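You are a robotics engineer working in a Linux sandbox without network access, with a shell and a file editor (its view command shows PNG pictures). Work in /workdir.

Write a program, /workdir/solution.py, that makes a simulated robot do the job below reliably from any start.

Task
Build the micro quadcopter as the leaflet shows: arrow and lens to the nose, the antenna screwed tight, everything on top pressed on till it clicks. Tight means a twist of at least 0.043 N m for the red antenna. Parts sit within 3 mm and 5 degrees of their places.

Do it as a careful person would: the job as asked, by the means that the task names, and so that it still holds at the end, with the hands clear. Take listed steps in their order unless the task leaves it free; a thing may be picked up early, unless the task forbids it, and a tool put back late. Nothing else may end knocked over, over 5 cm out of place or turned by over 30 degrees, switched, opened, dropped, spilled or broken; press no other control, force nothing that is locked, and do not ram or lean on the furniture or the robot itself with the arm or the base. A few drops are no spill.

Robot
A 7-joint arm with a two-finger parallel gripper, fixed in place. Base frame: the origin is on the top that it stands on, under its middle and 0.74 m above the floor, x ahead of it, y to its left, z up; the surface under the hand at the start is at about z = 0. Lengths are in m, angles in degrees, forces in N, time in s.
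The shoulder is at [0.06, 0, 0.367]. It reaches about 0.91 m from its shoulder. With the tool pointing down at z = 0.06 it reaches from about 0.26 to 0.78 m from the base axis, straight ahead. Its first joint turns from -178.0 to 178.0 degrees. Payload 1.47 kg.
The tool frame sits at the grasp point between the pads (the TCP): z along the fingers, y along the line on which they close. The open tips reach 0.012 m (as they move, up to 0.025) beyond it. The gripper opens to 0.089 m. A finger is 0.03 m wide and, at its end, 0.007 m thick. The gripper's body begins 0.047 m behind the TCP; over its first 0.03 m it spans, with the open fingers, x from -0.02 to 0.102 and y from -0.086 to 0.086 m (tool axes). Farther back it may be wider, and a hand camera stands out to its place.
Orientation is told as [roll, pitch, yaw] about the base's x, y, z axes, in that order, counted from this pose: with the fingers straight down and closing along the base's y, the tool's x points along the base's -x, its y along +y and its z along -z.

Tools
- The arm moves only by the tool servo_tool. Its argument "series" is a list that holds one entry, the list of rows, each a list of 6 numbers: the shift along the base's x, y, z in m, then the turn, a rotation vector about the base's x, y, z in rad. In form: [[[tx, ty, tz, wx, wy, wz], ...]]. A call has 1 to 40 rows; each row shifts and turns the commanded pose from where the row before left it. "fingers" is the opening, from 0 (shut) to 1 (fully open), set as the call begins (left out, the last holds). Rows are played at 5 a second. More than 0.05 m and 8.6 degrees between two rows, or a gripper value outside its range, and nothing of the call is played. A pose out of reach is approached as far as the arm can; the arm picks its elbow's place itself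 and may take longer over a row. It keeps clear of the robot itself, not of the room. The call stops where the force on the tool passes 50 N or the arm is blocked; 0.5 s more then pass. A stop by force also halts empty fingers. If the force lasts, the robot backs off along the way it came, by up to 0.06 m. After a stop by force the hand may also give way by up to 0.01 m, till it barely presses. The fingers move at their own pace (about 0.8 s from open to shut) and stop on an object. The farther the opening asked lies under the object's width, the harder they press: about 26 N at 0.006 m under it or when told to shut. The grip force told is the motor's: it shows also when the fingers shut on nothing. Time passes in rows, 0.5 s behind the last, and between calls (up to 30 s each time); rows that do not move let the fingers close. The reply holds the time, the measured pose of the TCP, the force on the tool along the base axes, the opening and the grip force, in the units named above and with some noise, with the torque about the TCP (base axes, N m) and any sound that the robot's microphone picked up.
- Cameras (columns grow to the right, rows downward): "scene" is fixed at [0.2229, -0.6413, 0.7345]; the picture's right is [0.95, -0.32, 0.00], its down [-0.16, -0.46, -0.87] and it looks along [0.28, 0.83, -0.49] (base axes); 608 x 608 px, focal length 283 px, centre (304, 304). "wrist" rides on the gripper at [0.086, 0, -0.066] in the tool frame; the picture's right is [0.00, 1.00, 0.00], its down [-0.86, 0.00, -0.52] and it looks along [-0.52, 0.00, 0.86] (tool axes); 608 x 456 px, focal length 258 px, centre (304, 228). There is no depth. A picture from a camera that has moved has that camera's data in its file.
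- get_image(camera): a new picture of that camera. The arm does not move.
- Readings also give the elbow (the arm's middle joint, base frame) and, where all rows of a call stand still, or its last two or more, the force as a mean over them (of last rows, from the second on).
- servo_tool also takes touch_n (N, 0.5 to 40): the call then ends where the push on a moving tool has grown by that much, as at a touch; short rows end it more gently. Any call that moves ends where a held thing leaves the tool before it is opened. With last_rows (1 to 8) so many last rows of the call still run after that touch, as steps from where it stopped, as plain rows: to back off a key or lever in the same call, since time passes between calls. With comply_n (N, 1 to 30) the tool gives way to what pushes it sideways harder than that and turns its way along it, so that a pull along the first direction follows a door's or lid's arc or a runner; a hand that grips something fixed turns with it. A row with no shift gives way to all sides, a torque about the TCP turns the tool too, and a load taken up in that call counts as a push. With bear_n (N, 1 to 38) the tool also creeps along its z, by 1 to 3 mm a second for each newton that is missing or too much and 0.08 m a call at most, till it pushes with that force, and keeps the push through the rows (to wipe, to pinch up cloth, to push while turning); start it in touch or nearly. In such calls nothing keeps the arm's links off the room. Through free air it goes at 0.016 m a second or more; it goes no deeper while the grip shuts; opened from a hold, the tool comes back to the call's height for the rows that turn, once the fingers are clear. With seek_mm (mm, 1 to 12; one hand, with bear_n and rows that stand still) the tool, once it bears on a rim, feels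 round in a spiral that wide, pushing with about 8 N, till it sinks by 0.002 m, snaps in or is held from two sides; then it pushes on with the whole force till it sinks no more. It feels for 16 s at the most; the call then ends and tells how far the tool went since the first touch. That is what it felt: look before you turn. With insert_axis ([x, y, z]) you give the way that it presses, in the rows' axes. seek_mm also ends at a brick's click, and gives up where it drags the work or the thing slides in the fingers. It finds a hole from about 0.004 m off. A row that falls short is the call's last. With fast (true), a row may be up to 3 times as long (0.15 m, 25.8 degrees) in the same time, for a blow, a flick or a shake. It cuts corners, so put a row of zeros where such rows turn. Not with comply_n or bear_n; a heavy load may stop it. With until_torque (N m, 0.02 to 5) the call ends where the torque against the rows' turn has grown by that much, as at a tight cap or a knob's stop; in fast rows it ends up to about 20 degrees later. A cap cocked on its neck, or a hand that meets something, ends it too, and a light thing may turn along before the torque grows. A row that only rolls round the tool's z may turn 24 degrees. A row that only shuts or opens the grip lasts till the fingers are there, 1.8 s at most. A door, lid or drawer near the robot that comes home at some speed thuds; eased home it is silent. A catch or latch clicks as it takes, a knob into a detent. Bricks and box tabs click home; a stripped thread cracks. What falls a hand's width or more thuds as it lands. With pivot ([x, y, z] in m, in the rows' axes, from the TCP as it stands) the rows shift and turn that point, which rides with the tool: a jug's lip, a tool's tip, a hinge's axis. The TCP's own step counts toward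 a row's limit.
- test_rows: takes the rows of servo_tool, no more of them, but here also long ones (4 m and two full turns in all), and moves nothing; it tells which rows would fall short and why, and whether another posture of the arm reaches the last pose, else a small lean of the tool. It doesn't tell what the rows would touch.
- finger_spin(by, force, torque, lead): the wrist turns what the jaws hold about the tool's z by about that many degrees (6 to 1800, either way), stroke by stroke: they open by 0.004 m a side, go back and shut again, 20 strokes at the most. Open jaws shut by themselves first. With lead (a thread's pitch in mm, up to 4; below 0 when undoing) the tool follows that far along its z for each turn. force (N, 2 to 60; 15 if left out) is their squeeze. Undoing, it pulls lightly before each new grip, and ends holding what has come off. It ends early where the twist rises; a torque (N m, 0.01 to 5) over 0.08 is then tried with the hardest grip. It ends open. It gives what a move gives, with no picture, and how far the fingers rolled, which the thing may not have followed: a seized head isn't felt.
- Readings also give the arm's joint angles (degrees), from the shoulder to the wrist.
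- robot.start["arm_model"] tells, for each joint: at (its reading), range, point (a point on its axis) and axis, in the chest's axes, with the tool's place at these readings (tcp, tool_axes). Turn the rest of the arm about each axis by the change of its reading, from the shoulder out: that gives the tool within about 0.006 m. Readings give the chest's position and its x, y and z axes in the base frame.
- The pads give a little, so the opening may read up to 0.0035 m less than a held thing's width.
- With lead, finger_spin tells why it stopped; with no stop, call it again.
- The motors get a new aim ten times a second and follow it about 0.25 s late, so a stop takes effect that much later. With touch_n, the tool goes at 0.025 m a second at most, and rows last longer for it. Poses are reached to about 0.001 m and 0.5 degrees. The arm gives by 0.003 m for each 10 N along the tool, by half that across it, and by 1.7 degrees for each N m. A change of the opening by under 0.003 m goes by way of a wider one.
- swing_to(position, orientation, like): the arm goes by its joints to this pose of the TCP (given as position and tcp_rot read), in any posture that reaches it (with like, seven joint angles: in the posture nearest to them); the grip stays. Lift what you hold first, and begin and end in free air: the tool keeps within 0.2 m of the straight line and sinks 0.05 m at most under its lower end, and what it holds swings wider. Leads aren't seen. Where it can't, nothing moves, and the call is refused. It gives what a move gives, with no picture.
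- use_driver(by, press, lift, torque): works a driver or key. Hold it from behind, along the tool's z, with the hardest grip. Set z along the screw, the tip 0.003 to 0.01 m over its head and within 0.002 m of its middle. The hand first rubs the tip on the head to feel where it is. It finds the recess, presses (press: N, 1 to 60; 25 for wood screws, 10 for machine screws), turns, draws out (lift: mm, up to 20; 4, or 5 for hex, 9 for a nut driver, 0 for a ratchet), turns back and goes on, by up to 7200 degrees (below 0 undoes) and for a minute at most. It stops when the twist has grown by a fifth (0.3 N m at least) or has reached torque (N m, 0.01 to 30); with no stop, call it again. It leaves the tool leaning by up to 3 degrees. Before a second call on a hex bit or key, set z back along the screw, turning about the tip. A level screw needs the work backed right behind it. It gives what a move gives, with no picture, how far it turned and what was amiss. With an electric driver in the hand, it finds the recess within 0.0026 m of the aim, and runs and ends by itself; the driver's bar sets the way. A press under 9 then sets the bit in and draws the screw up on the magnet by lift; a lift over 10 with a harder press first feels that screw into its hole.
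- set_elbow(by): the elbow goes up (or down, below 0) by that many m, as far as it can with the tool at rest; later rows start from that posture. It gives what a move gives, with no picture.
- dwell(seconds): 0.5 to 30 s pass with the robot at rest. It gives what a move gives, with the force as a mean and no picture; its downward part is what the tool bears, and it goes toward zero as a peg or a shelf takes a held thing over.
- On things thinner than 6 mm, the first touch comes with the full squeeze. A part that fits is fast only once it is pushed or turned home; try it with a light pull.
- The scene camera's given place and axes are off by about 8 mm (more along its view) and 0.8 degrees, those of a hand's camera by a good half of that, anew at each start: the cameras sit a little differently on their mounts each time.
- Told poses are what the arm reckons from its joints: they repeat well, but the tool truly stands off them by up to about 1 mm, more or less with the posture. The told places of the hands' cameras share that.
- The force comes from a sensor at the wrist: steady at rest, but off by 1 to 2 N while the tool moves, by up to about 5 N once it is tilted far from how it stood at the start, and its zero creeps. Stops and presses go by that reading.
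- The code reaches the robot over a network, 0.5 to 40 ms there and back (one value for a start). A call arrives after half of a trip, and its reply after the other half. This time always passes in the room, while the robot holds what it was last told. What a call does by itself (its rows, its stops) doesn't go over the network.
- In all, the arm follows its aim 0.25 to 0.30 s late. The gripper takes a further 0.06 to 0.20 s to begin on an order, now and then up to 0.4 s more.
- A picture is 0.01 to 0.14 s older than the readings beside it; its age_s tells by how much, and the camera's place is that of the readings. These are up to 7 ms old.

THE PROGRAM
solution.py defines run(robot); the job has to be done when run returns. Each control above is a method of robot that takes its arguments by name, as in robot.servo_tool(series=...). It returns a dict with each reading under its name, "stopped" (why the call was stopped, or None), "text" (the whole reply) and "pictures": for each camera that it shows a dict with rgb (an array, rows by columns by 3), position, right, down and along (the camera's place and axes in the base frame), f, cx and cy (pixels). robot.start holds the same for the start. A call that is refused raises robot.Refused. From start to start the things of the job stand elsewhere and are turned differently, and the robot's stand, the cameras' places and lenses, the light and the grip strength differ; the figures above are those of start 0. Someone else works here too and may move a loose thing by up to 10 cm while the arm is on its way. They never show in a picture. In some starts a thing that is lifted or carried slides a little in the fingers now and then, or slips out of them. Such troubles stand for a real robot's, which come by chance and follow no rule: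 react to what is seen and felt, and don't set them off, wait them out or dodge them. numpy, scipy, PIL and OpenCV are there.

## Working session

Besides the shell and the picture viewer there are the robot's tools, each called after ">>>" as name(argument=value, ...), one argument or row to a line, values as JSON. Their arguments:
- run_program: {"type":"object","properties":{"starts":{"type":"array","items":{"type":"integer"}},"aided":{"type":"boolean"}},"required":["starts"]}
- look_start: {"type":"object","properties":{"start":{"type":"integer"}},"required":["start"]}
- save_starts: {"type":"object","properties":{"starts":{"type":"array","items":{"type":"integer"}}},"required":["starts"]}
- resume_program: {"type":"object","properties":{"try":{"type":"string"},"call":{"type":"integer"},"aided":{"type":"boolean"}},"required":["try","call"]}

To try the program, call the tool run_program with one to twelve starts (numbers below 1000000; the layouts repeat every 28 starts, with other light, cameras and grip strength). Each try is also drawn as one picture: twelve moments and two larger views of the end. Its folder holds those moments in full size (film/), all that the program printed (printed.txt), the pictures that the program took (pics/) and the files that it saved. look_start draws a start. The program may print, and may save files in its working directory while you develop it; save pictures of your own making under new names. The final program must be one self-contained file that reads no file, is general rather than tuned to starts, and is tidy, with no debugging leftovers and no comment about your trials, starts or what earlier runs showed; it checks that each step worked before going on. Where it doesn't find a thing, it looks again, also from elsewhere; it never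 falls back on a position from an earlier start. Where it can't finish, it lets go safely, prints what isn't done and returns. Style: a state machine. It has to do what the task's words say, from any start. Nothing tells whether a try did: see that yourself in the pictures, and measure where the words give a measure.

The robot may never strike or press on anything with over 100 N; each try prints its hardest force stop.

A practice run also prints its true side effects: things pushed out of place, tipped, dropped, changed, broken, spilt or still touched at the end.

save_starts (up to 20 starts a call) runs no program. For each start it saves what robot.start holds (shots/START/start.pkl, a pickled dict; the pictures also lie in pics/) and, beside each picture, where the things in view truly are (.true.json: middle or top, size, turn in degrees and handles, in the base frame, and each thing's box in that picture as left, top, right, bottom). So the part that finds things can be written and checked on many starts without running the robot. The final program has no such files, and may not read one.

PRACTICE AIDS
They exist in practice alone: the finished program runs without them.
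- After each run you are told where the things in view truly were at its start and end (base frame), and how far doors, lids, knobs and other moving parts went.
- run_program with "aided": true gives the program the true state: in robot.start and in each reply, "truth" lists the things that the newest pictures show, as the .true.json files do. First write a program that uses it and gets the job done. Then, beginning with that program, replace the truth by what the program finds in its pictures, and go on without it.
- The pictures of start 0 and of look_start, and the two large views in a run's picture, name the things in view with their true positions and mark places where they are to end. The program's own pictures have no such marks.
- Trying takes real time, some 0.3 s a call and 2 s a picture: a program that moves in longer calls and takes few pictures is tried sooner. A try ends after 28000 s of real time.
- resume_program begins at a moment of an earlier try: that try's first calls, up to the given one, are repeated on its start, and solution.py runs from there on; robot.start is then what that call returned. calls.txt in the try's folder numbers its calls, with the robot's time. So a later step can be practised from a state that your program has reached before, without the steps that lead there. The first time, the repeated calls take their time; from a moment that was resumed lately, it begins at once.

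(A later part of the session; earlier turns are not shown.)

```bash
cd /workdir && cat src/e_arm.py && cat tmp/c5.py && cat tmp/t7.py
```

```text
# --------------------------------------------------------------------------------------------- arm

def tool_pose(reading):
    rotation = Rotation.from_euler('xyz', reading['tcp_rot'], degrees=True)
    return pose(rotation.as_matrix(), reading['position']) @ FINGERS_DOWN


def camera_pose(picture):
    rotation = Rotation.from_matrix(np.transpose([picture['right'], picture['down'], picture['along']]))
    return pose(rotation.as_matrix(), picture['position'])


class Kinematics:
    """The arm's geometry, for many postures at once."""
    # The joint ranges that keep off the stops, and off the stretched elbow and wrist: at rest, and in passing.
    EASY = np.array([[-165, 165], [-100, 105], [-60, 60], [31, 170], [-130, 130], [14, 165], [-160, 160]])
    PASSING = np.array([[-170, 170], [-105, 110], [-60, 60], [28, 174], [-140, 140], [6, 170], [-172, 172]])

    def __init__(self, start):
        model, chest = start['arm_model'], pose(np.transpose(start['chest axes']), start['chest position'])
        self.joints, self.tool = np.array(model['at']), tool_pose(start)
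        self.points, self.axes = transform(chest, model['point']), unit(model['axis'] @ chest[:3, :3].T)

    def forward(self, joints):
        """The tool's pose, and a point on each joint's axis with that axis."""
        moved, points, axes = pose(position=np.zeros((len(joints), 3))), [], []
        for point, axis, angles in zip(self.points, self.axes, (joints - self.joints).T):
            points.append(transform(moved, point[None])[:, 0])
            axes.append(moved[:, :3, :3] @ axis)
            moved = moved @ shift(point) @ turn(axis, angles) @ shift(-point)
        return moved @ self.tool, np.stack(points, 1), np.stack(axes, 1)

    def solve(self, tools, limits=EASY):
        """Joint angles for each tool pose, with the elbow up, and whether they reach it within the limits."""
        wrists = origin(tools) - .2 * tools[:, :3, 2] - self.points[0]
        joints = np.tile([0., 10, 0, 100, 0, 70, 0], (len(tools), 1))
        joints[:, 0] = np.degrees(np.arctan2(wrists[:, 1], wrists[:, 0]))
        twist = inverse(self.forward(joints)[0]) @ tools
        joints[:, 6] = np.degrees(np.arctan2(twist[:, 1, 0] - twist[:, 0, 1], twist[:, 0, 0] + twist[:, 1, 1]))
        for _ in range(16):
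            reached, points, axes = self.forward(joints)
            error = difference(reached, tools) * (1, 1, 1, .3, .3, .3)
            jacobian = np.concatenate([np.cross(axes, origin(reached)[:, None] - points), .3 * axes], -1)
            damped = np.swapaxes(jacobian, 1, 2) @ jacobian + 1e-4 * np.eye(6)
            step = np.degrees(jacobian @ np.linalg.solve(damped, error[..., None]))[..., 0]
            joints += step / np.maximum(abs(step).max(1, keepdims=True) / 25, 1)
        joints[:, 6] = (joints[:, 6] + 180) % 360 - 180
        inside = ((joints > limits[:, 0]) & (joints < limits[:, 1])).all(1)
        return joints, inside & (norm(error, axis=1) < MM)


class Arm:
    """The robot's controls in terms of poses."""

    def __init__(self, robot):
        self.robot, self.reading, self.kinematics = robot, robot.start, Kinematics(robot.start)
        self.mount = self.told_mount = inverse(self.tool) @ camera_pose(robot.start['pictures']['wrist'])
        self.gains = 1
        self.aim = self.tool    # where the rows so far have led: the measured pose without its scatter
        self.snaps = 0          # how many catches were heard taking hold
        self.pops = []          # where the tool was each time that one was heard letting go

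    @property
    def tool(self):
        return tool_pose(self.reading)

    @property
    def opening(self):
        return float(np.clip(self.reading['grip_width'], 0, FULL_OPENING))

    @property
    def force(self):
        return np.array(self.reading['force'])

    @property
    def contorted(self):
        """Whether the arm has drifted from the posture that the plans reckon with."""
        return abs(self.reading['joint angles'] - self.kinematics.solve(self.tool[None])[0][0]).max() > 50

    def listen(self, reply):
        sounds = str(reply.get('heard'))
        self.snaps += sounds.count('snap')
        self.pops += [origin(self.tool)] * sounds.count('pop')
        return reply

    def look(self):
        picture = self.listen(self.robot.get_image(camera='wrist'))['pictures']['wrist']
        tool = pose((camera_pose(picture) @ inverse(self.told_mount))[:3, :3], origin(self.tool))
        return View(picture, tool, self.opening, self.mount, self.gains)

    def balance_white(self, frame):
        """Sets the gains that give the board around the frame its usual colour."""
        self.gains = 1
        view = self.look()
        points = transform(frame, grid(np.linspace(-.25, .25, 40), np.linspace(-.11, .11, 20), [-.008]))
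        rgb = view.sample(view.project(points))[view.shows(points)] + 1
        self.gains = np.array([.85, 1, 1]) / np.median(rgb / rgb[:, 1:2], axis=0)

    @staticmethod
    def rows(poses, stride=.04):
        """The rows that lead through these poses."""
        steps = difference(poses[:-1], poses[1:])
        counts = np.maximum(norm(steps[:, :3], axis=1) / stride, np.degrees(norm(steps[:, 3:], axis=1)) / 8)
        counts = counts.astype(int) + 1
        return np.repeat(steps / counts[:, None], counts, axis=0)

    def objection(self, poses):
        """What the robot itself has against a way that begins at the tool and leads through these poses."""
        rows = difference(np.array([self.aim, *poses[:-1]]), np.array(poses))
        return self.robot.test_rows(series=[rows.tolist()]).get('would fall short')

    def play(self, rows, **options):
        """Returns why the rows were stopped, or None."""
        for first in range(0, len(rows), 40):
            self.reading = self.robot.servo_tool(series=[rows[first:first + 40].tolist()], **options)
            if self.listen(self.reading)['stopped']:
                self.aim = self.tool
                return self.reading['stopped']
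        return None

    def follow(self, poses, stride=.04, **options):
        """Moves freely through the poses. Returns why that was stopped, or None."""
        stopped = self.play(self.rows(np.array([self.aim, *poses]), stride), **options)
        if not stopped:
            off, turned = apart(poses[-1], self.tool)
            drift = difference(poses[-1], self.tool) * (.3 if off < .003 and turned < 2 else 1)
            self.aim = advance(poses[-1], drift)
        return stopped

    def urge(self, offset):
        """Shifts the aim by one short step, against something that may hold the tool back."""
        self.aim = shift(offset) @ self.aim
        self.play(np.r_[offset, 0, 0, 0][None])

    def set_opening(self, opening):
        self.play(np.zeros((1, 6)), fingers=float(np.clip(opening / FULL_OPENING, 0, 1)))

    def swing(self, tool):
        joints = self.kinematics.solve(tool[None])[0][0]
        angles = Rotation.from_matrix((tool @ FINGERS_DOWN)[:3, :3]).as_euler('xyz', degrees=True)
        self.reading = self.listen(self.robot.swing_to(position=origin(tool).tolist(), orientation=angles.tolist(),
                                                       like=joints.tolist()))
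        self.aim = self.tool

    def spin(self, degrees, **options):
        """Returns why the turning was stopped, or None."""
        self.reading = self.listen(self.robot.finger_spin(by=degrees, **options))
        self.aim = self.tool
        return self.reading['stopped']
import sys; sys.path.insert(0,'/workdir/dev')
from sim import *
orig=Planner.route
def route(self,goal,opening,hold=None):
    w=orig(self,goal,opening,hold)
    if w is None:
        start=self.arm.tool
        print('   route fails: start',origin(start).round(2),round(lean(start)),round(heading(start)),'goal',origin(goal).round(2),round(lean(goal)),round(heading(goal)), self.arm.kinematics.solve(np.array([start,goal]))[0].round().tolist())
        f=lambda L:''.join(str(int(x)) for x in L)
        for d in DETOURS[:9:2]:
            P,g=self.detour(start,goal,*d)
            print('     ',d,f(self.clear(p,opening,gg) for p,gg in zip(P,g)),f(self.arm.kinematics.solve(P,Kinematics.PASSING)[1]),f(self.reachable(P,Kinematics.PASSING)))
    return w
Planner.route=route
exec(open('tmp/t7.py').read().replace('from sim import *',''))
import sys; sys.path.insert(0,'/workdir/dev')
from sim import *
for n in sys.argv[1:] or (21,1,10,17,19,2,25,27,4):
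    arm,room=scene(n); print(n)
    for step in steps:
        items=[i for i in room.loose if i.kind is step.kind]
        if items:
            t0=time.time(); ok,odd,out=handle(arm,room,items[0],step)
            if odd or time.time()-t0>3: print('  ',out,'%.1fs'%(time.time()-t0))
            room.loose.remove(items[0])
        room.built.append(Item(step.kind,room.frame@step.seat))
```

```bash
cd /workdir && cat src/i_builder.py
```

```text
# ----------------------------------------------------------------------------------- state machine

NEAR, WIDE = .175, .33
TWIST, THREAD_MM = .058, .7
ENGAGED = .003
MOST_TRIES = 14
NUDGES = MM * np.array([(0, 0, 0), (0, 0, 0), (1.3, 0, 0), (-1.3, 0, 0), (0, 1, 0), (0, -1, 0)])


class State(Enum):
    FIND_FRAME = auto()
    SURVEY = auto()
    CHOOSE = auto()
    INSPECT = auto()
    GRIP = auto()
    SEAT = auto()
    SCREW = auto()
    CHECK = auto()
    REFASTEN = auto()
    SET_DOWN = auto()
    FIND_FALLEN = auto()
    FINISH = auto()


class Slip(Setback):
    """The held part has left the fingers."""


class Builder:
    """Each state is the method of the same name, which returns the state to go to."""

    def __init__(self, robot):
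        self.robot, self.arm = robot, Arm(robot)
        self.steps = list(leaflet_steps())   # those that are still to do
        self.room = self.item = self.plan = None
        self.hold = None       # the held part's pose in the tool's frame
        self.views = []        # the latest pictures of the part in hand
        self.failed = []       # the tool poses of grips that didn't work
        self.tries = self.surveys = 0
        self.snaps = 0         # the snaps heard before the fingers last closed on a part
        self.tight = False     # whether the antenna has taken the full twist
        self.lost_catches = 0  # those that have let go and could not be closed again

    def run(self):
        state = State.FIND_FRAME
        while state is not State.FINISH and self.tries <= MOST_TRIES:
            try:
                state = getattr(self, state.name.lower())()
            except (Setback, self.robot.Refused) as trouble:
                print(f'{state.name}: {trouble}')
                state = self.recover(trouble)
        self.finish()

    def recover(self, trouble):
        self.tries += 1
        if self.room is None:
            return State.FIND_FRAME
        if isinstance(trouble, Slip):
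            return State.FIND_FALLEN
        return State.CHOOSE if self.hold is None else State.SET_DOWN

    @property
    def step(self):
        return self.steps[0]

    @property
    def clicked(self):
        return self.arm.snaps > self.snaps

    @property
    def open_catches(self):
        due = sum(item.kind.joint is Joint.CATCH for item in self.room.built)
        return due - self.arm.snaps + len(self.arm.pops)

    def needed(self, kind):
        return sum(step.kind is kind for step in self.steps)

    def planner(self):
        return Planner(self.arm, self.room, self.item)

    # moves

    def move(self, poses, stride=.04, **options):
        """Follows the poses and returns why that was stopped, if it was. Notices a part that slips out."""
        stopped = self.arm.follow(poses, stride, **options)
        if self.hold is not None and ('left the tool' in str(stopped) or self.arm.opening < self.plan.width - .006):
            self.item.pose, self.hold = self.arm.tool @ self.hold, None
            raise Slip(f'the {self.item.kind.name} slipped out of the fingers')
        return stopped

    def rise(self, height, stride=.01, **options):
        return self.move([shift(height * Z) @ self.arm.tool], stride, **options)

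    def take_route(self, goals, opening=None):
        """Goes to the first of the goals to which there is a clear way; returns whether there was one."""
        planner = Planner(self.arm, self.room, self.item if self.hold is not None else None)
        options = {} if opening is None else {'fingers': opening / FULL_OPENING}
        for goal in islice(goals, 6):
            way = planner.route(goal, max(opening or 0, self.arm.opening), self.hold)
            if way:
                if self.move(way, **options):
                    self.rise(.03, touch_n=10)
                    raise Setback('the arm was stopped on its way')
                return True
        return False

    def travel(self, goals, opening=None):
        if self.arm.contorted:
            self.straighten()
        if not self.take_route(goals, opening):
            self.rise(.02, touch_n=5)
            raise Setback('no clear way')

    def straighten(self):
        """Lifts the hand high over the frame, where the arm can swing back into its usual posture."""
        turns = sorted(range(-150, 151, 60), key=lambda turned: abs(turned - heading(self.arm.tool)))
        if not self.take_route(map(self.room.perch, turns)):
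            self.rise(max(.3 - self.arm.tool[2, 3], .01), .02, touch_n=5)
        self.arm.swing(self.room.perch())

    def arrive(self, goal, stride, touch):
        """Goes straight to goal, feeling its way; returns how far short of it the tool came to rest."""
        for _ in range(2):
            if self.move([goal], stride, touch_n=touch) or apart(self.arm.tool, goal)[0] < 1.2 * MM:
                break
        return apart(self.arm.tool, goal)[0]

    def close_on_part(self):
        """Takes the planned grip from where the hand waits."""
        item, plan = self.item, self.plan
        tool = item.pose @ plan.tool
        if self.arm.objection([tool]):
            raise Setback(f'the arm does not reach the {item.kind.name}')
        self.snaps = self.arm.snaps
        arrived = self.arrive(tool, .005, 4) < .003
        if arrived:
            self.arm.set_opening(0)
        if not arrived or abs(self.arm.opening - plan.width) > .0035:
            self.arm.set_opening(plan.opening)
            self.move([shift(plan.way) @ tool], .01)
            raise Setback(f'the fingers missed the {item.kind.name}')
        off = inverse(self.arm.tool) @ tool
        self.hold = shift(-origin(off)[1] * Y) @ off @ inverse(plan.held)

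    def height_over(self, seat):
        return (self.arm.tool @ self.hold)[2, 3] - (self.room.frame @ seat)[2, 3]

    def press(self, seat, most):
        """Pushes the held part down in short steps, giving way sideways, until it clicks or the push is at most."""
        unloaded = self.arm.force
        for _ in range(40):
            push = self.arm.force - unloaded
            if self.clicked or push[2] > (most if self.height_over(seat) < .0045 else min(most, 10)):
                break
            self.arm.urge(MM * np.r_[.1 * push[:2], -.7])
        self.arm.urge(origin(self.arm.tool) - origin(self.arm.aim))

    def let_go(self, opening, way):
        self.item.pose, self.hold = self.arm.tool @ self.hold, None
        self.arm.set_opening(opening)
        self.move([shift(way) @ self.arm.tool], .01)

    # looking

    def look_at(self, target, distance, earlier=()):
        self.travel(self.planner().viewpoints(target, distance, earlier), FULL_OPENING)
        return self.arm.look()

    def look_around(self, target, distance, count):
        views = []
        for _ in range(count):
            views.append(self.look_at(target, distance, views))
        return views

    def look_over(self):
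        """Pictures of the whole work place, taken from other places each time."""
        self.item, views = None, []
        shifts = [(0, -.07, .05), (.07, .05, -.11), (-.06, -.14, 0)]
        along, *across = shifts[self.surveys % len(shifts)]
        self.surveys += 1
        for k, x in enumerate(np.linspace(-.28, .28, 5) + along):
            target = origin(self.room.jig @ shift((x, across[k % 2], -.01)))
            with suppress(Setback):
                views.append(self.look_at(target, WIDE, views[-1:] if self.surveys > 1 else ()))
        return views

    def discover(self, views):
        for kind in dict.fromkeys(step.kind for step in self.steps):
            self.room.discover(kind, self.needed(kind), views)

    def measure_hold(self, view):
        """Fits the held part in the picture; returns how far it has moved in the fingers, and turned."""
        hold, score = fit_in_hand(self.item.kind.shape, view, self.hold)
        if score < MATCH - .12:
            raise Setback(f'the {self.item.kind.name} is not in the fingers as it should be')
        change, self.hold = apart(self.hold, hold), hold
        return change

    def measure_frame(self, view):
        room = self.room
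        hiding = room.build()[1:] + [(self.item.kind.shape, view.tool @ self.hold)]
        frame, score = polish(room.frame_shape, [Sight(view, hiding)], room.frame,
                              (.001, .001, .0002, .0003, .0003, .01), (4, 2.5, 1.5, 1.5))
        if score > MATCH - .15:
            room.move_frame(shift((NEST_TOP - frame[2, 3]) * Z) @ frame)

    # states

    def find_frame(self):
        pictures = self.robot.start['pictures']
        if self.tries:
            side = turn(Z, [45, -45, 0, 90, -90][self.tries % 5])
            self.arm.swing(side @ shift((.5, 0, .42)) @ turn(Z, 180) @ FINGERS_DOWN)
            pictures = {name: self.robot.get_image(camera=name)['pictures'][name] for name in pictures}
        room = Room(find_board([View(p, camera_pose(p), 0, np.eye(4)) for p in pictures.values()]))
        self.arm.set_opening(FULL_OPENING)
        self.arm.swing(room.perch())
        self.arm.balance_white(room.frame)
        top = self.arm.look()
        if room.find_frame(top) < MATCH - .1:
            raise Setback('the frame is not in the picture')
        self.room = room
        try:
            wide = [top] + self.look_over()
            room.find_leaflet(wide)
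            near = self.look_around(origin(room.frame) + .01 * Z, NEAR + .01, 3)
            sights = [Sight(view) for view in near + wide if view.shows(origin(room.frame)[None])[0]]
            room.frame, self.arm.mount = calibrate(room.frame_shape, sights, room.frame)
            if agreement(room.frame_shape, sights, room.frame[None], exact=True)[0] < MATCH - .05:
                raise Setback('the pictures of the frame disagree')
        except Setback:
            self.room, self.arm.mount = None, self.arm.told_mount
            raise
        for view in wide:
            view.mount = self.arm.mount
        room.jig, self.tries = room.frame, 0
        room.find_leaflet(wide)
        self.discover(wide + near[:1])
        return State.CHOOSE

    def survey(self):
        self.tries += 2
        if self.surveys % 3 == 0:
            self.room.dismissed.clear()
        self.discover(self.look_over())
        return State.CHOOSE

    def choose(self):
        if self.arm.pops and self.open_catches > self.lost_catches:
            return State.REFASTEN
        if not self.steps:
            return State.FINISH
        items = ([item for item in self.room.loose if self.room.on_build(item.centre[None])[0]]
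                 or [item for item in self.room.loose if item.kind is self.step.kind])
        self.item = max(items, key=lambda item: item.score - item.trouble, default=None)
        return State.INSPECT if items else State.SURVEY

    def inspect(self):
        room, item = self.room, self.item
        self.views = views = [self.look_at(item.centre, NEAR)]
        for _ in range(3):
            views.append(self.look_at(item.centre, NEAR, views))
            fits = room.identify(item.kind, room.sights(views, item.centre, item), item.centre)
            if fits[0][1] < MATCH / 2 or not item.kind.in_doubt(fits):
                break
        found = fits[0][1] > MATCH
        if found:
            (item.pose, item.score), item.near = fits[0], True
        else:
            room.dismiss(item)
        for kind in room.refresh(views, item) | (set() if found else {item.kind}):
            room.discover(kind, self.needed(kind), views)
        if not found:
            raise Setback(f'the {item.kind.name} is not where it was seen')
        return State.GRIP

    def grip(self):
        room, item = self.room, self.item
        self.plan = plan = self.planner().grip_for(self.step if item.kind is self.step.kind else None, self.failed)
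        if plan is None:
            return self.make_room()
        self.failed.append(item.pose @ plan.tool)
        item.trouble += .2
        self.arm.set_opening(plan.opening)
        self.travel([shift(plan.way) @ item.pose @ plan.tool])
        if not room.confirm(item, self.arm.look(), self.views):
            self.failed.pop()
            raise Setback(f'the {item.kind.name} has been moved')
        self.close_on_part()
        self.failed.pop()
        if self.clicked:
            self.let_go(plan.opening, plan.way)
            return State.CHECK
        self.move([shift(plan.way) @ item.pose @ plan.tool], .01)
        self.measure_hold(self.arm.look())
        return State.SEAT if plan.direct else State.SET_DOWN

    def make_room(self):
        """Turns to the loose part that lies nearest to one that can't be gripped."""
        blocked = self.item
        blocked.trouble += .2
        others = [item for item in self.room.loose if item is not blocked]
        self.item = min(others, key=lambda item: norm(item.centre - blocked.centre), default=None)
        if self.item is None or norm(self.item.centre - blocked.centre) > .09 or blocked.kind is not self.step.kind:
            raise Setback(f'there is no grip on the {blocked.kind.name}')
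        self.tries += 1
        return State.INSPECT

    def seat(self):
        kind, width = self.step.kind, self.plan.width
        choice = self.planner().seat_for(self.step, inverse(self.hold), width, -1.5 * MM)
        if choice is None:
            raise Setback(f'the {kind.name} cannot go to its seat as it is held')
        seat, way = choice

        def above(height):
            return shift(height * Z) @ self.room.frame @ seat @ inverse(self.hold)

        self.travel([above(kind.lead + .012)])
        for nudge in NUDGES:
            view = self.arm.look()
            moved, turned = self.measure_hold(view)
            if moved > .003 or turned > 6:
                self.tries += 1
                return State.SEAT
            self.measure_frame(view)
            nudge = shift(self.arm.tool[:3, :3] @ nudge * (1, 1, 0))
            self.arrive(nudge @ above(kind.lead + .002), .004, 3)
            if kind.joint is Joint.THREAD:
                self.move([nudge @ above(-.001)], .001, touch_n=3)
                if self.height_over(seat) < kind.lead - 1.5 * MM:
                    return State.SCREW
            else:
                self.move([nudge @ above(.002)], .001, touch_n=3)
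                if self.fasten(seat):
                    self.let_go(width + RELEASE, way)
                    return State.CHECK
            self.rise(kind.lead + .012 - self.height_over(seat), .006)
        raise Setback(f'the {kind.name} does not go onto its seat')

    def fasten(self, seat):
        """Presses the held part home. One that jams just short of it is let fall straight, and pressed again."""
        kind = self.item.kind
        self.press(seat, kind.push)
        engaged = self.height_over(seat) < ENGAGED
        if kind.joint is Joint.PINS:
            return engaged
        if engaged and not self.clicked:
            self.arm.set_opening(self.plan.width + RELEASE)
            self.arm.set_opening(0)
            self.press(seat, kind.push)
        return self.clicked

    def screw(self):
        stud = origin(self.room.frame @ self.step.seat)
        grip_height = self.arm.tool[2, 3]
        self.item.pose, self.hold = self.arm.tool @ self.hold, None
        stops = 0
        for degrees in (180, 720, 720, 360, 360, 360, 360, 360):
            stopped = self.arm.spin(degrees, torque=TWIST, lead=THREAD_MM, force=15)
            stops = stops + 1 if 'twist' in str(stopped) else 0
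            if stops == 2:
                break
            centred = shift([*stud[:2], grip_height]) @ turn(Z, yaw(self.arm.tool)) @ FINGERS_DOWN
            self.move([centred], .002, touch_n=3)
        self.tight = stops == 2
        self.rise(STANDOFF)
        return State.CHECK

    def check(self):
        room, item = self.room, self.item
        step = min((step for step in self.steps if step.kind is item.kind),
                   key=lambda step: apart(room.frame @ step.seat, item.pose)[0])
        seats = room.frame @ step.seats
        item.pose = seats[apart(seats, item.pose)[1].argmin()]
        fast = self.tight if item.kind.joint is Joint.THREAD else self.clicked
        seated = (room.on_seat(item, [self.arm.look()], fast)
                  or room.on_seat(item, self.look_around(item.centre, NEAR, 2), fast))
        if not seated or not (fast or item.kind.joint is Joint.PINS):
            raise Setback(f'the {item.kind.name} is not fast on its seat')
        self.steps.remove(step)
        room.loose.remove(item)
        room.built.append(item)
        self.item, self.failed, self.tries = None, [], 0
        return State.CHOOSE

    def refasten(self):
        """Grips and lightly presses the parts around the place where a catch let go, until one clicks."""
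        suspects = [item for item in self.room.built if item.kind.joint is Joint.CATCH]
        for self.item in sorted(suspects, key=lambda item: norm(item.centre - self.arm.pops[-1]))[:5]:
            seated, self.plan = self.item.pose, next(self.planner().grips(self.item, slant_cost), None)
            if self.plan is None:
                continue
            with suppress(Setback):
                self.arm.set_opening(self.plan.opening)
                self.travel([shift(self.plan.way) @ seated @ self.plan.tool])
                self.close_on_part()
                self.press(inverse(self.room.frame) @ seated, 4)
                self.let_go(self.plan.opening, self.plan.way)
            self.item.pose = seated
            if self.open_catches <= self.lost_catches:
                return State.CHOOSE
        self.lost_catches += 1
        return State.CHOOSE

    def set_down(self):
        self.tries += 1
        for _ in range(3):
            tool, way = self.planner().rest_for(inverse(self.hold), self.plan.width)
            self.travel([shift(.025 * Z) @ tool])
            moved = turned = 0
            with suppress(Setback):
                moved, turned = self.measure_hold(self.arm.look())
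            if moved < 1.5 * MM and turned < 1.5:
                break
        if self.arrive(shift(.003 * Z) @ tool, .004, 3) < .001:
            self.move([shift(-.001 * Z) @ tool], .001, touch_n=2)
        self.let_go(self.plan.width + 2 * RELEASE, way)
        self.item.near, self.failed = False, []
        return State.INSPECT if self.item.kind is self.step.kind else State.CHOOSE

    def find_fallen(self):
        below = self.item.centre
        below[2] = self.room.ground_height(below) + .01
        self.room.loose.remove(self.item)
        self.item, self.failed = None, []
        self.rise(.03, touch_n=5)
        self.discover(self.look_around(below, (NEAR + WIDE) / 2, 2))
        return State.CHOOSE

    def finish(self):
        if self.hold is not None:
            with suppress(Setback, self.robot.Refused):
                self.set_down()
        if self.hold is not None:
            with suppress(Setback):
                self.rise(-self.arm.tool[2, 3], .003, touch_n=3)
                self.let_go(self.plan.width + RELEASE, STANDOFF * Z)
        if self.room:
            with suppress(Setback, self.robot.Refused):
                self.item = None
                self.travel(self.planner().viewpoints(origin(self.room.frame), WIDE, ()))
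        undone = [step.kind.name for step in self.steps] + ['a catch that has let go'] * self.lost_catches
        print(f'Not done: {", ".join(undone)}.' if undone else 'The quadcopter is built.')


def run(robot):
    Builder(robot).run()
```

```bash
cd /workdir && cat src/g_room.py src/f_parts.py
```

```text
# -------------------------------------------------------------------------------------------- room

BOARD_HALF, BOARD_TOP = np.array([.29, .14]), .018
NEST_HALF, NEST_TOP = np.array([.072, .069]), .026
LEAFLET_HALF, LEAFLET_HEIGHT = np.array([.21, .0965]), .265
ROBOT_BOXES = [((-.3, -.139, .066), (.146, .222, .104)), ((-.3, -.12, 0), (.11, .18, .1)),
               ((-.03, -.09, 0), (.15, .09, .45))]
CELL = .002
PLANE = grid(np.arange(-260, 260) * CELL, np.arange(-200, 130) * CELL, [0]).reshape(520, -1, 3)


def find_board(views):
    """The frame's rough pose, from the blue board that it stands on. Its tail is put away from the robot."""
    cell, cells = .006, np.arange(-150, 151)
    floor = grid(cells * cell, cells * cell, [BOARD_TOP]).reshape(len(cells), -1, 3)
    evidence = np.zeros(floor.shape[:2], np.float32)
    for view in views:
        rgb = cv2.GaussianBlur(view.rgb, (0, 0), 1)
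        blueness = (rgb[..., 1:].mean(2) - rgb[..., 0]) / (rgb.mean(2) + 20)
        ahead = transform(inverse(view.camera), floor)[..., 2] > .05
        evidence += ahead * view.sample(view.project(floor), ramp(blueness, .04, .1) - ramp(-blueness, .12, .2) / 2)
    best, found = -np.inf, None
    for heading in turn(Z, np.arange(0, 180, 3)):
        local = abs(floor[90:-90, 90:-90] @ heading[:3, :3])[..., :2]
        beyond = (local - BOARD_HALF).max(-1)
        stencil = np.where(beyond < 0, 1. * (local.max(-1) > .06), -1. * (beyond < .03))
        response = cv2.filter2D(evidence, -1, stencil, borderType=cv2.BORDER_CONSTANT)
        if response.max() > best:
            best, found = response.max(), shift(floor.reshape(-1, 3)[response.argmax()]) @ heading
    facing = found[:3, 1] @ origin(found) > 0
    return found @ shift((NEST_TOP - BOARD_TOP) * Z) @ turn(Z, 0 if facing else 180)


class Room:
    """The jig, the leaflet, the build as far as it has come, and the parts that lie about."""

    def __init__(self, frame):
        self.frame = self.jig = frame
        self.leaflet = frame @ shift((0, .27, -NEST_TOP))
        self.frame_shape = Shape(frame_shape())
        self.jig_shape = Shape(jig_shape())
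        self.built, self.loose, self.dismissed = [], [], []

    def ground(self, points, widen=0.):
        """Distance from the table, the board and the floor of the nest."""
        local = transform(inverse(self.jig), points)
        slabs = [box_distance(local, (*(-half - widen), -1), (*(half + widen), top - NEST_TOP))
                 for half, top in ((BOARD_HALF, BOARD_TOP), (NEST_HALF, NEST_TOP))]
        return np.minimum.reduce([points[..., 2], *slabs])

    def ground_height(self, points):
        local = abs(transform(inverse(self.jig), points))[..., :2]
        return np.select([(local < NEST_HALF).all(-1), (local < BOARD_HALF).all(-1)], [NEST_TOP, BOARD_TOP], 0)

    def furniture(self, points):
        """Distance from the leaflet, the wall behind it and the robot's own stand."""
        x, y, z = np.moveaxis(abs(transform(inverse(self.leaflet), points)), -1, 0)
        slope = .94 * (y - LEAFLET_HALF[1] * (1 - z / LEAFLET_HEIGHT))
        leaflet = np.maximum(np.maximum(x - LEAFLET_HALF[0], z - LEAFLET_HEIGHT), slope) - .006
        wall = .32 - transform(inverse(self.jig), points)[..., 1]
        return np.minimum.reduce([leaflet, wall, *[box_distance(points, *corners) for corners in ROBOT_BOXES]])

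    def clearance(self, points):
        return np.minimum(self.ground(points, 1.5 * MM), self.furniture(points))

    def bodies(self, but=None):
        """The frame and the parts, seated or loose, as (shape, pose)."""
        parts = [(item.kind.shape, item.pose) for item in self.built + self.loose if item is not but]
        return [(self.frame_shape, self.frame), *parts]

    def build(self):
        """The frame and the seated parts, as (shape, pose)."""
        return self.bodies()[:1 + len(self.built)]

    def move_frame(self, frame):
        for item in self.built:
            item.pose = frame @ inverse(self.frame) @ item.pose
        self.frame = frame

    def obstacles(self, but=None):
        """Points on everything small. A row: place, and the gap to keep from it."""
        gaps = [MM, MM] + [MM if item in self.built else 2 * MM if item.near else 6 * MM
                           for item in self.built + self.loose if item is not but]
        return np.vstack([np.c_[transform(at, shape.cloud), np.full(len(shape.cloud), gap)]
                          for (shape, at), gap in zip([(self.jig_shape, self.jig)] + self.bodies(but), gaps)])

    def perch(self, turned=0):
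        """A pose of the tool high over the frame, its camera's side turned from pointing away from the robot."""
        centre = origin(self.frame)
        return shift([*centre[:2], .34]) @ turn(Z, azimuth(centre) + 180 + turned) @ FINGERS_DOWN

    def in_sight(self, eye, point):
        return self.furniture(np.linspace(eye, point, 30)[:-1]).min() > -.004

    def find_frame(self, view):
        """Fits the frame near where it is thought to be, either way round; returns how well it matched."""
        offsets = np.linspace(-.024, .024, 5)
        poses = (self.frame @ shift(grid(offsets, offsets, [0]))[:, None] @ turn(Z, [0, 180])).reshape(-1, 4, 4)
        poses = refine(self.frame_shape, [Sight(view)], poses, (8, 6, 4, 3, 2), FLAT)
        poses = distinct(poses, agreement(self.frame_shape, [Sight(view)], poses), 4)
        self.frame, score = max((polish(self.frame_shape, [Sight(view)], p, FLAT) for p in poses), key=lambda f: f[1])
        self.jig = self.frame
        return score

    def find_leaflet(self, views):
        """Fits the leaflet's face by the paper along its foot and its sides."""
        def border(inset):
            x, up = LEAFLET_HALF[0] - inset, np.linspace(.05, .6, 20)
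            face = np.vstack([grid(np.linspace(-x, x, 60), [inset / LEAFLET_HEIGHT]), grid([-x, x], up)])
            return np.c_[face[:, 0], LEAFLET_HALF[1] * (face[:, 1] - 1), LEAFLET_HEIGHT * face[:, 1]]

        papers = [likeness(view.rgb, COLOURS.index('white')) for view in views]
        self.leaflet = self.jig @ shift((0, .27, -NEST_TOP))
        for size, inset in ((.012, .01), (.003, .005)):
            trials = size * grid(np.arange(-12, 13), np.arange(-4, 5), [0])
            poses = (self.leaflet @ shift(trials)[:, None] @ turn(Z, np.arange(-4, 5) * size * 200)).reshape(-1, 4, 4)
            score = 0
            for view, paper in zip(views, papers):
                inner, outer = (view.project(transform(poses, border(side * inset))) for side in (1, -1))
                shown = view.sample(inner, view.free) * view.sample(outer, view.free)
                score += (shown * (view.sample(inner, paper) - view.sample(outer, paper))).sum(1)
            self.leaflet = poses[score.argmax()]

    def blobs(self, kind, view):
        """Yields the points of a plane over the ground, with how far each is amid a patch of the kind's colour."""
        patch = kind.shape.patch(kind.colour)
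        size = np.clip(.75 * np.sqrt(patch[:, :2].var(0).sum()), .006, .016) / CELL
        floor = transform(self.jig, PLANE)
        floor[..., 2] = self.ground_height(floor)
        for height in {.01, max(.01, patch[:, 2].mean().round(2))}:
            pixels = view.project(floor + height * Z)
            colour = likeness(view.sample(pixels), COLOURS.index(kind.colour)) ** 2 * view.sample(pixels, view.free)
            _, labels, boxes, _ = cv2.connectedComponentsWithStats(np.uint8(colour > .3))
            broad = (boxes[:, 2:4].max(1) * CELL > 2.6 * kind.shape.radius + .01)[labels] & (labels > 0)
            colour *= np.where(cv2.dilate(np.uint8(broad), np.ones((7, 7))), .15, 1)
            yield floor + height * Z, cv2.GaussianBlur(colour, (0, 0), size) - cv2.GaussianBlur(colour, (0, 0), 2.5 * size)

    def rings(self, kind, view):
        """Yields the points of a level plane, with how far each is the centre of a bright rim like the kind's."""
        off_rim = norm(grid(*[np.arange(-20, 21) * CELL] * 2), axis=1).reshape(41, 41) - kind.rim
        sharp, soft = (np.exp(-.5 * (off_rim / width) ** 2) for width in (.002, .007))
        ridges = ramp(cv2.morphologyEx(view.rgb.mean(2), cv2.MORPH_TOPHAT, np.ones((7, 7))), 4, 25)
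        ridges = cv2.GaussianBlur(ridges * likeness(view.rgb, COLOURS.index(kind.colour)) * view.free, (0, 0), .8)
        for ground in (0, BOARD_TOP):
            points = transform(self.jig, PLANE + (ground + kind.shape.corners[:, 2].max() - NEST_TOP) * Z)
            flat = view.sample(view.project(points), ridges)
            yield points, 3 * (cv2.filter2D(flat, -1, sharp / sharp.sum() - soft / soft.sum()) - .1)

    def spots(self, kind, views):
        """Places where a picture may show a part of this kind, the likeliest first."""
        found = []
        for view in views:
            for points, strength in chain(self.rings(kind, view) if kind.rim else (), self.blobs(kind, view)):
                strength *= np.where(abs(PLANE).max(-1) < .075, .3, 1)
                strength *= ramp(view.camera[2, 3] / norm(points - origin(view.camera), axis=-1), .45, .7)
                peaks = (strength >= cv2.dilate(strength, np.ones((11, 11)))) & (strength > .015)
                found += [spot for spot in zip(strength[peaks], points[peaks])
                          if self.in_sight(origin(view.camera), spot[1])]
        return [point for _, point in sorted(found, key=lambda spot: -spot[0])]

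    def on_build(self, points):
        return (abs(transform(inverse(self.frame), points))[..., :2] < (.085, .08)).all(-1)

    def implausible(self, shape, poses):
        """A penalty for poses that sink into the ground or float above it; on the build a part may lie higher."""
        gap = self.ground(transform(poses, shape.cloud[::3])).min(-1)
        return .15 * ramp(np.where(self.on_build(origin(poses @ shift(shape.middle))), -gap, abs(gap)), .001, .005)

    def unfounded(self, shape, at):
        """A penalty for a pose over the build that sinks into it or rests on nothing."""
        cloud = transform(at, shape.cloud)
        if not self.on_build(cloud.mean(0)[None])[0]:
            return 0
        solid = [(self.jig_shape, self.jig)] + self.build()
        gaps = np.min([self.ground(cloud)] + [body.distance(transform(inverse(p), cloud)) for body, p in solid], 0)
        return .25 * max(ramp(gaps.min(), .002, .005), ramp((gaps < -MM).mean(), .02, .06))

    def laid_flat(self, kind, rough):
        """The pose in which the part would lie flat on the ground, if rough is near one."""
        ups = np.array(kind.rests) @ rough[:3, :3].T
        up, centre = ups[ups[:, 2].argmax()], origin(rough @ shift(kind.shape.middle))
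        flat = shift(centre) @ align(up, Z) @ shift(-centre) @ rough
        points = transform(flat, kind.shape.corners)
        gap = (points[:, 2] - self.ground_height(points)).min()
        return shift(-gap * Z) @ flat if angle_between(up, Z) < 13 and abs(gap) < .006 else None

    def settle(self, kind, sights, fit):
        """Lays a fitted part flat unless that matches the pictures clearly worse."""
        flat = self.laid_flat(kind, fit[0])
        if flat is not None:
            flat, score = polish(kind.shape, sights, flat, FLAT)
            if score > fit[1] - .04:
                return flat, score
        return fit

    def sights(self, views, point, but=None):
        """The views that show this point, the nearest first."""
        hiding = [(shape, at) for shape, at in self.bodies(but) if norm(origin(at) - point) < .12]
        views = [v for v in views if v.shows(point[None])[0] and self.in_sight(origin(v.camera), point)]
        return [Sight(v, hiding=hiding) for v in sorted(views, key=lambda v: norm(origin(v.camera) - point))]

    def identify(self, kind, sights, point):
        """How a part of this kind may lie near point: (pose, score) pairs, the best first."""
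        if not sights:
            return [(shift(point), 0)]
        fits = search(kind.shape, kind.colour, kind.spins, sights, point, partial(self.implausible, kind.shape))
        fits = [self.settle(kind, sights, fit) if fit[1] > max(fits[0][1] - .15, .2) else fit for fit in fits]
        fits = sorted([(p, score - self.unfounded(kind.shape, p)) for p, score in fits], key=lambda fit: -fit[1])
        penalty = .35 * blending(kind.shape, kind.colour, sights, fits[0][0])
        return [(fitted, score - penalty) for fitted, score in fits]

    def discover(self, kind, count, views):
        """Adds parts of this kind that the views show to the loose ones, until count are known."""
        apart_by = max(kind.shape.radius * .9, .02)
        known = [item.centre for item in self.loose if item.kind is kind]
        missing, found = count - len(known), []
        known += [item.centre for item in self.built if item.kind is kind]
        tried = known + [item.centre for item in self.dismissed if item.kind is kind]
        limit = len(tried) + 3 * count + 5
        for point in self.spots(kind, views) if missing > 0 else []:
            sights = self.sights(views, point)[:2]
            if not sights or any(norm((point - other)[:2]) < apart_by for other in tried):
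                continue
            item = Item(kind, *self.identify(kind, sights, point)[0], near=False)
            tried.append(point)
            if item.score > MATCH - .1 and all(norm(item.centre - other) > apart_by / 2 for other in known):
                found.append(item)
                known.append(item.centre)
                tried.append(item.centre)
            if sum(item.score > MATCH + .1 for item in found) >= missing or len(tried) > limit + len(found):
                break
        self.loose += sorted(found, key=lambda item: -item.score)[:max(missing, 0)]

    def dismiss(self, item):
        self.loose.remove(item)
        self.dismissed.append(item)

    def refresh(self, views, target):
        """Measures the parts around target anew. Drops those that are gone, and returns their kinds."""
        gone = set()
        for item in [i for i in self.loose if i is not target and norm(i.centre - target.centre) < .12]:
            sights = self.sights(views, item.centre, item)
            if len(sights) < 2:
                continue
            fit = self.settle(item.kind, sights, polish(item.kind.shape, sights, item.pose, reaches=(4, 2.5, 1.5)))
            if fit[1] < MATCH + .15:
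                fit = self.identify(item.kind, sights, item.centre)[0]
            if fit[1] > MATCH - .1:
                (item.pose, item.score), item.near = fit, True
            else:
                self.loose.remove(item)
                gone.add(item.kind)
        return gone

    def confirm(self, item, view, earlier):
        """Whether a last picture shows the part where it was measured. If so, it adds to the measurement."""
        shape, hiding = item.kind.shape, self.bodies(but=item)[1:]
        if view.shows(item.cloud).mean() < .3:
            return True
        fitted, score = polish(shape, [Sight(view, hiding=hiding)], item.pose, (.001, .001, .0005, .01, .01, .03))
        if score < MATCH - .1 or apart(fitted @ shift(shape.middle), item.pose @ shift(shape.middle))[0] > .003:
            return False
        sights = [Sight(v, hiding=hiding) for v in (view, *earlier)]
        item.pose = self.settle(item.kind, sights, polish(shape, sights, item.pose))[0]
        return True

    def on_seat(self, item, views, clicked):
        """Whether the pictures show the part at its pose, which is its seat. A click makes up for a poor sight."""
        sights = [Sight(view, hiding=self.bodies(but=item)) for view in views]
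        fitted, score = polish(item.kind.shape, sights, item.pose, (.0005, .0005, .003, .02, .02, .05), (4, 3, 2, 1.5))
        off, turned = apart(fitted, item.pose)
        return score > MATCH - .15 * clicked and off < (.004 if clicked else .002) and turned < 5 + 3 * clicked


# ------------------------------------------------------------------------------------------- parts

MATCH = .4


class Pinch:
    """The ways to close the fingers along an axis on one point of a part (mm), the tips up to depth past it."""

    def __init__(self, axes, point, width, depth, cost=0.):
        self.width = width * MM
        side, sink = grid([0, -6, 6, -10, 10, -12.5, 12.5], np.unique([2, depth / 2 + 1, depth])).T
        pads = shift(np.c_[side * MM, 0 * side, sink * MM - fingertip(self.width)])
        aims = [shift(np.multiply(point, MM)) @ align(Y, axis) @ turn(Y, np.arange(0, 360, 10)) for axis in axes]
        self.tools = (np.concatenate(aims)[:, None] @ pads).reshape(-1, 4, 4)
        self.costs = np.resize(cost + .8 * (side / 12) ** 2 + .2 * (depth - sink), len(self.tools))


def level_axes(step):
    return turn(Z, np.arange(0, 360, step))[:, :3, 0]


class Joint(Enum):
    """How a part is held on the build."""
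    PINS = auto()
    CATCH = auto()
    THREAD = auto()


@dataclass(eq=False)
class Kind:
    name: str
    shape: Shape
    colour: str     # the colour to look for
    spins: range    # turns about its own z to try in a search
    symmetry: int   # how many turns about its own z leave it the same
    lead: float     # how far above its seat it first meets the build
    balance: float  # the height of its centre of mass
    rests: list     # its own directions that may point up while it lies flat
    pinches: list
    joint: Joint = Joint.CATCH
    push: float = 22  # the most that it may be pressed with (N)
    rim: float = 0    # the radius of its rim, if it is a ring

    @property
    def alike(self):
        return turn(Z, np.arange(self.symmetry) * 360 / self.symmetry)

    def in_doubt(self, fits):
        """Whether the best of the fits is weak, or has a close rival in another attitude."""
        (best, top), rivals = fits[0], fits[1:]
        return top < MATCH + .1 or any(score > top - .06 and apart(best @ self.alike, rival)[1].min() > 25
                                       for rival, score in rivals)


@lru_cache
def leaflet_steps():
    """The leaflet's steps in order: what goes on, and its seat on the frame."""
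    def propeller(colour, sense):
        return Kind(f'{colour} propeller', Shape(propeller_shape(colour, sense)), colour, range(0, 180, 30), 2,
                    .007, .0055, [Z],
                    [Pinch([Y, -Y], (0, 0, 7.5), 11.4, 4), Pinch(level_axes(60)[[1, 2, 4, 5]], (0, 0, 10.2), 11.4, 2, 2.5),
                     Pinch(level_axes(30)[[0, 1, 5, 6, 7, 11]], (0, 0, 10.4), 11.4, 2, 5),
                     Pinch([Y, -Y], (0, 0, 3.5), 11.4, 2, 1), Pinch([X, -X], (0, 0, 3.6), 49.2, 4, 3)])

    controller = Kind('flight controller', Shape(controller_shape()), 'circuit', range(0, 90, 30), 1,
                      .0096, .0062, [Z, -Z], [Pinch(level_axes(90), (0, 0, 4), 32.6, 2.5),
                                               *[Pinch([X, -X], (0, y, 4), 32.6, 2.5, 1) for y in (-9, 9)],
                                               *[Pinch([Y, -Y], (x, 0, 4), 32.6, 2.5, 1) for x in (-9, 9)]], Joint.PINS, 10)
    camera = Kind('camera', Shape(camera_shape()), 'blue', range(0, 90, 30), 1, .005, .0098, [Z, -Z, X, -X, -Y],
                  [Pinch([X, -X], (0, 0, 12), 18.6, 5), Pinch([Y, -Y], (0, -5, 12.3), 26.5, 5, 1),
                   Pinch([Z, -Z], (0, 0, 9.6), 19.2, 5, 1)])
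    cover = Kind('cover', Shape(cover_shape()), 'yellow', range(0, 180, 30), 2, .013, .015, [Z, -Z, X, -X],
                 [Pinch([X, -X], (0, 0, 15), 38.4, 8), Pinch([Y, -Y], (0, 0, 20.5), 62.8, 6, 1),
                  *[Pinch([X, -X], (0, y, 16), 38.4, 2, 1.5) for y in (-14, 14)]])
    battery = Kind('battery', Shape(battery_shape()), 'purple', range(0, 180, 30), 1, .006, .0096, [Z, -Z, X, -X],
                   [Pinch([X, -X], (0, 0, 13), 16.6, 5), Pinch([Y, -Y], (0, 0, 11), 57.2, 5, .7),
                    Pinch([Z, -Z], (0, 0, 9.6), 19.2, 5, 1)], push=5)
    antenna = Kind('antenna', Shape(antenna_shape()), 'red', range(1), 24, .007, .04, [Z],
                   [Pinch(level_axes(15), (0, 0, 50), 17.4, 7)], Joint.THREAD)
    duct = Kind('duct', Shape(duct_shape()), 'white', range(0, 120, 30), 3, .021, .0095, [Z, -Z],
                [Pinch(level_axes(15), (0, 0, 16), 58, 8)], rim=.028)
    orange, green = propeller('orange', 1), propeller('green', -1)
    steps = [(controller, (0, 0, 11)), (camera, (0, -46.5, 11)), (cover, (0, 0, 11)), (battery, (0, 0, 30.5)),
             (antenna, (0, 47, 16)), *[(duct, (x, y, 11)) for x, y in MOTORS],
             *[(orange if x * y > 0 else green, (x, y, 25.3)) for x, y in MOTORS]]
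    return [Step(kind, shift(np.multiply(seat, MM))) for kind, seat in steps]


@dataclass(eq=False)
class Step:
    kind: Kind
    seat: np.ndarray

    @property
    def seats(self):
        return self.seat @ self.kind.alike


@dataclass(eq=False)
class Item:
    """A part where it was last seen, with how well it matched and whether that was from near by."""
    kind: Kind
    pose: np.ndarray
    score: float = 1
    near: bool = True
    trouble: float = 0

    @property
    def centre(self):
        return origin(self.pose @ shift(self.kind.shape.middle))

    @property
    def cloud(self):
        return transform(self.pose, self.kind.shape.cloud)
```

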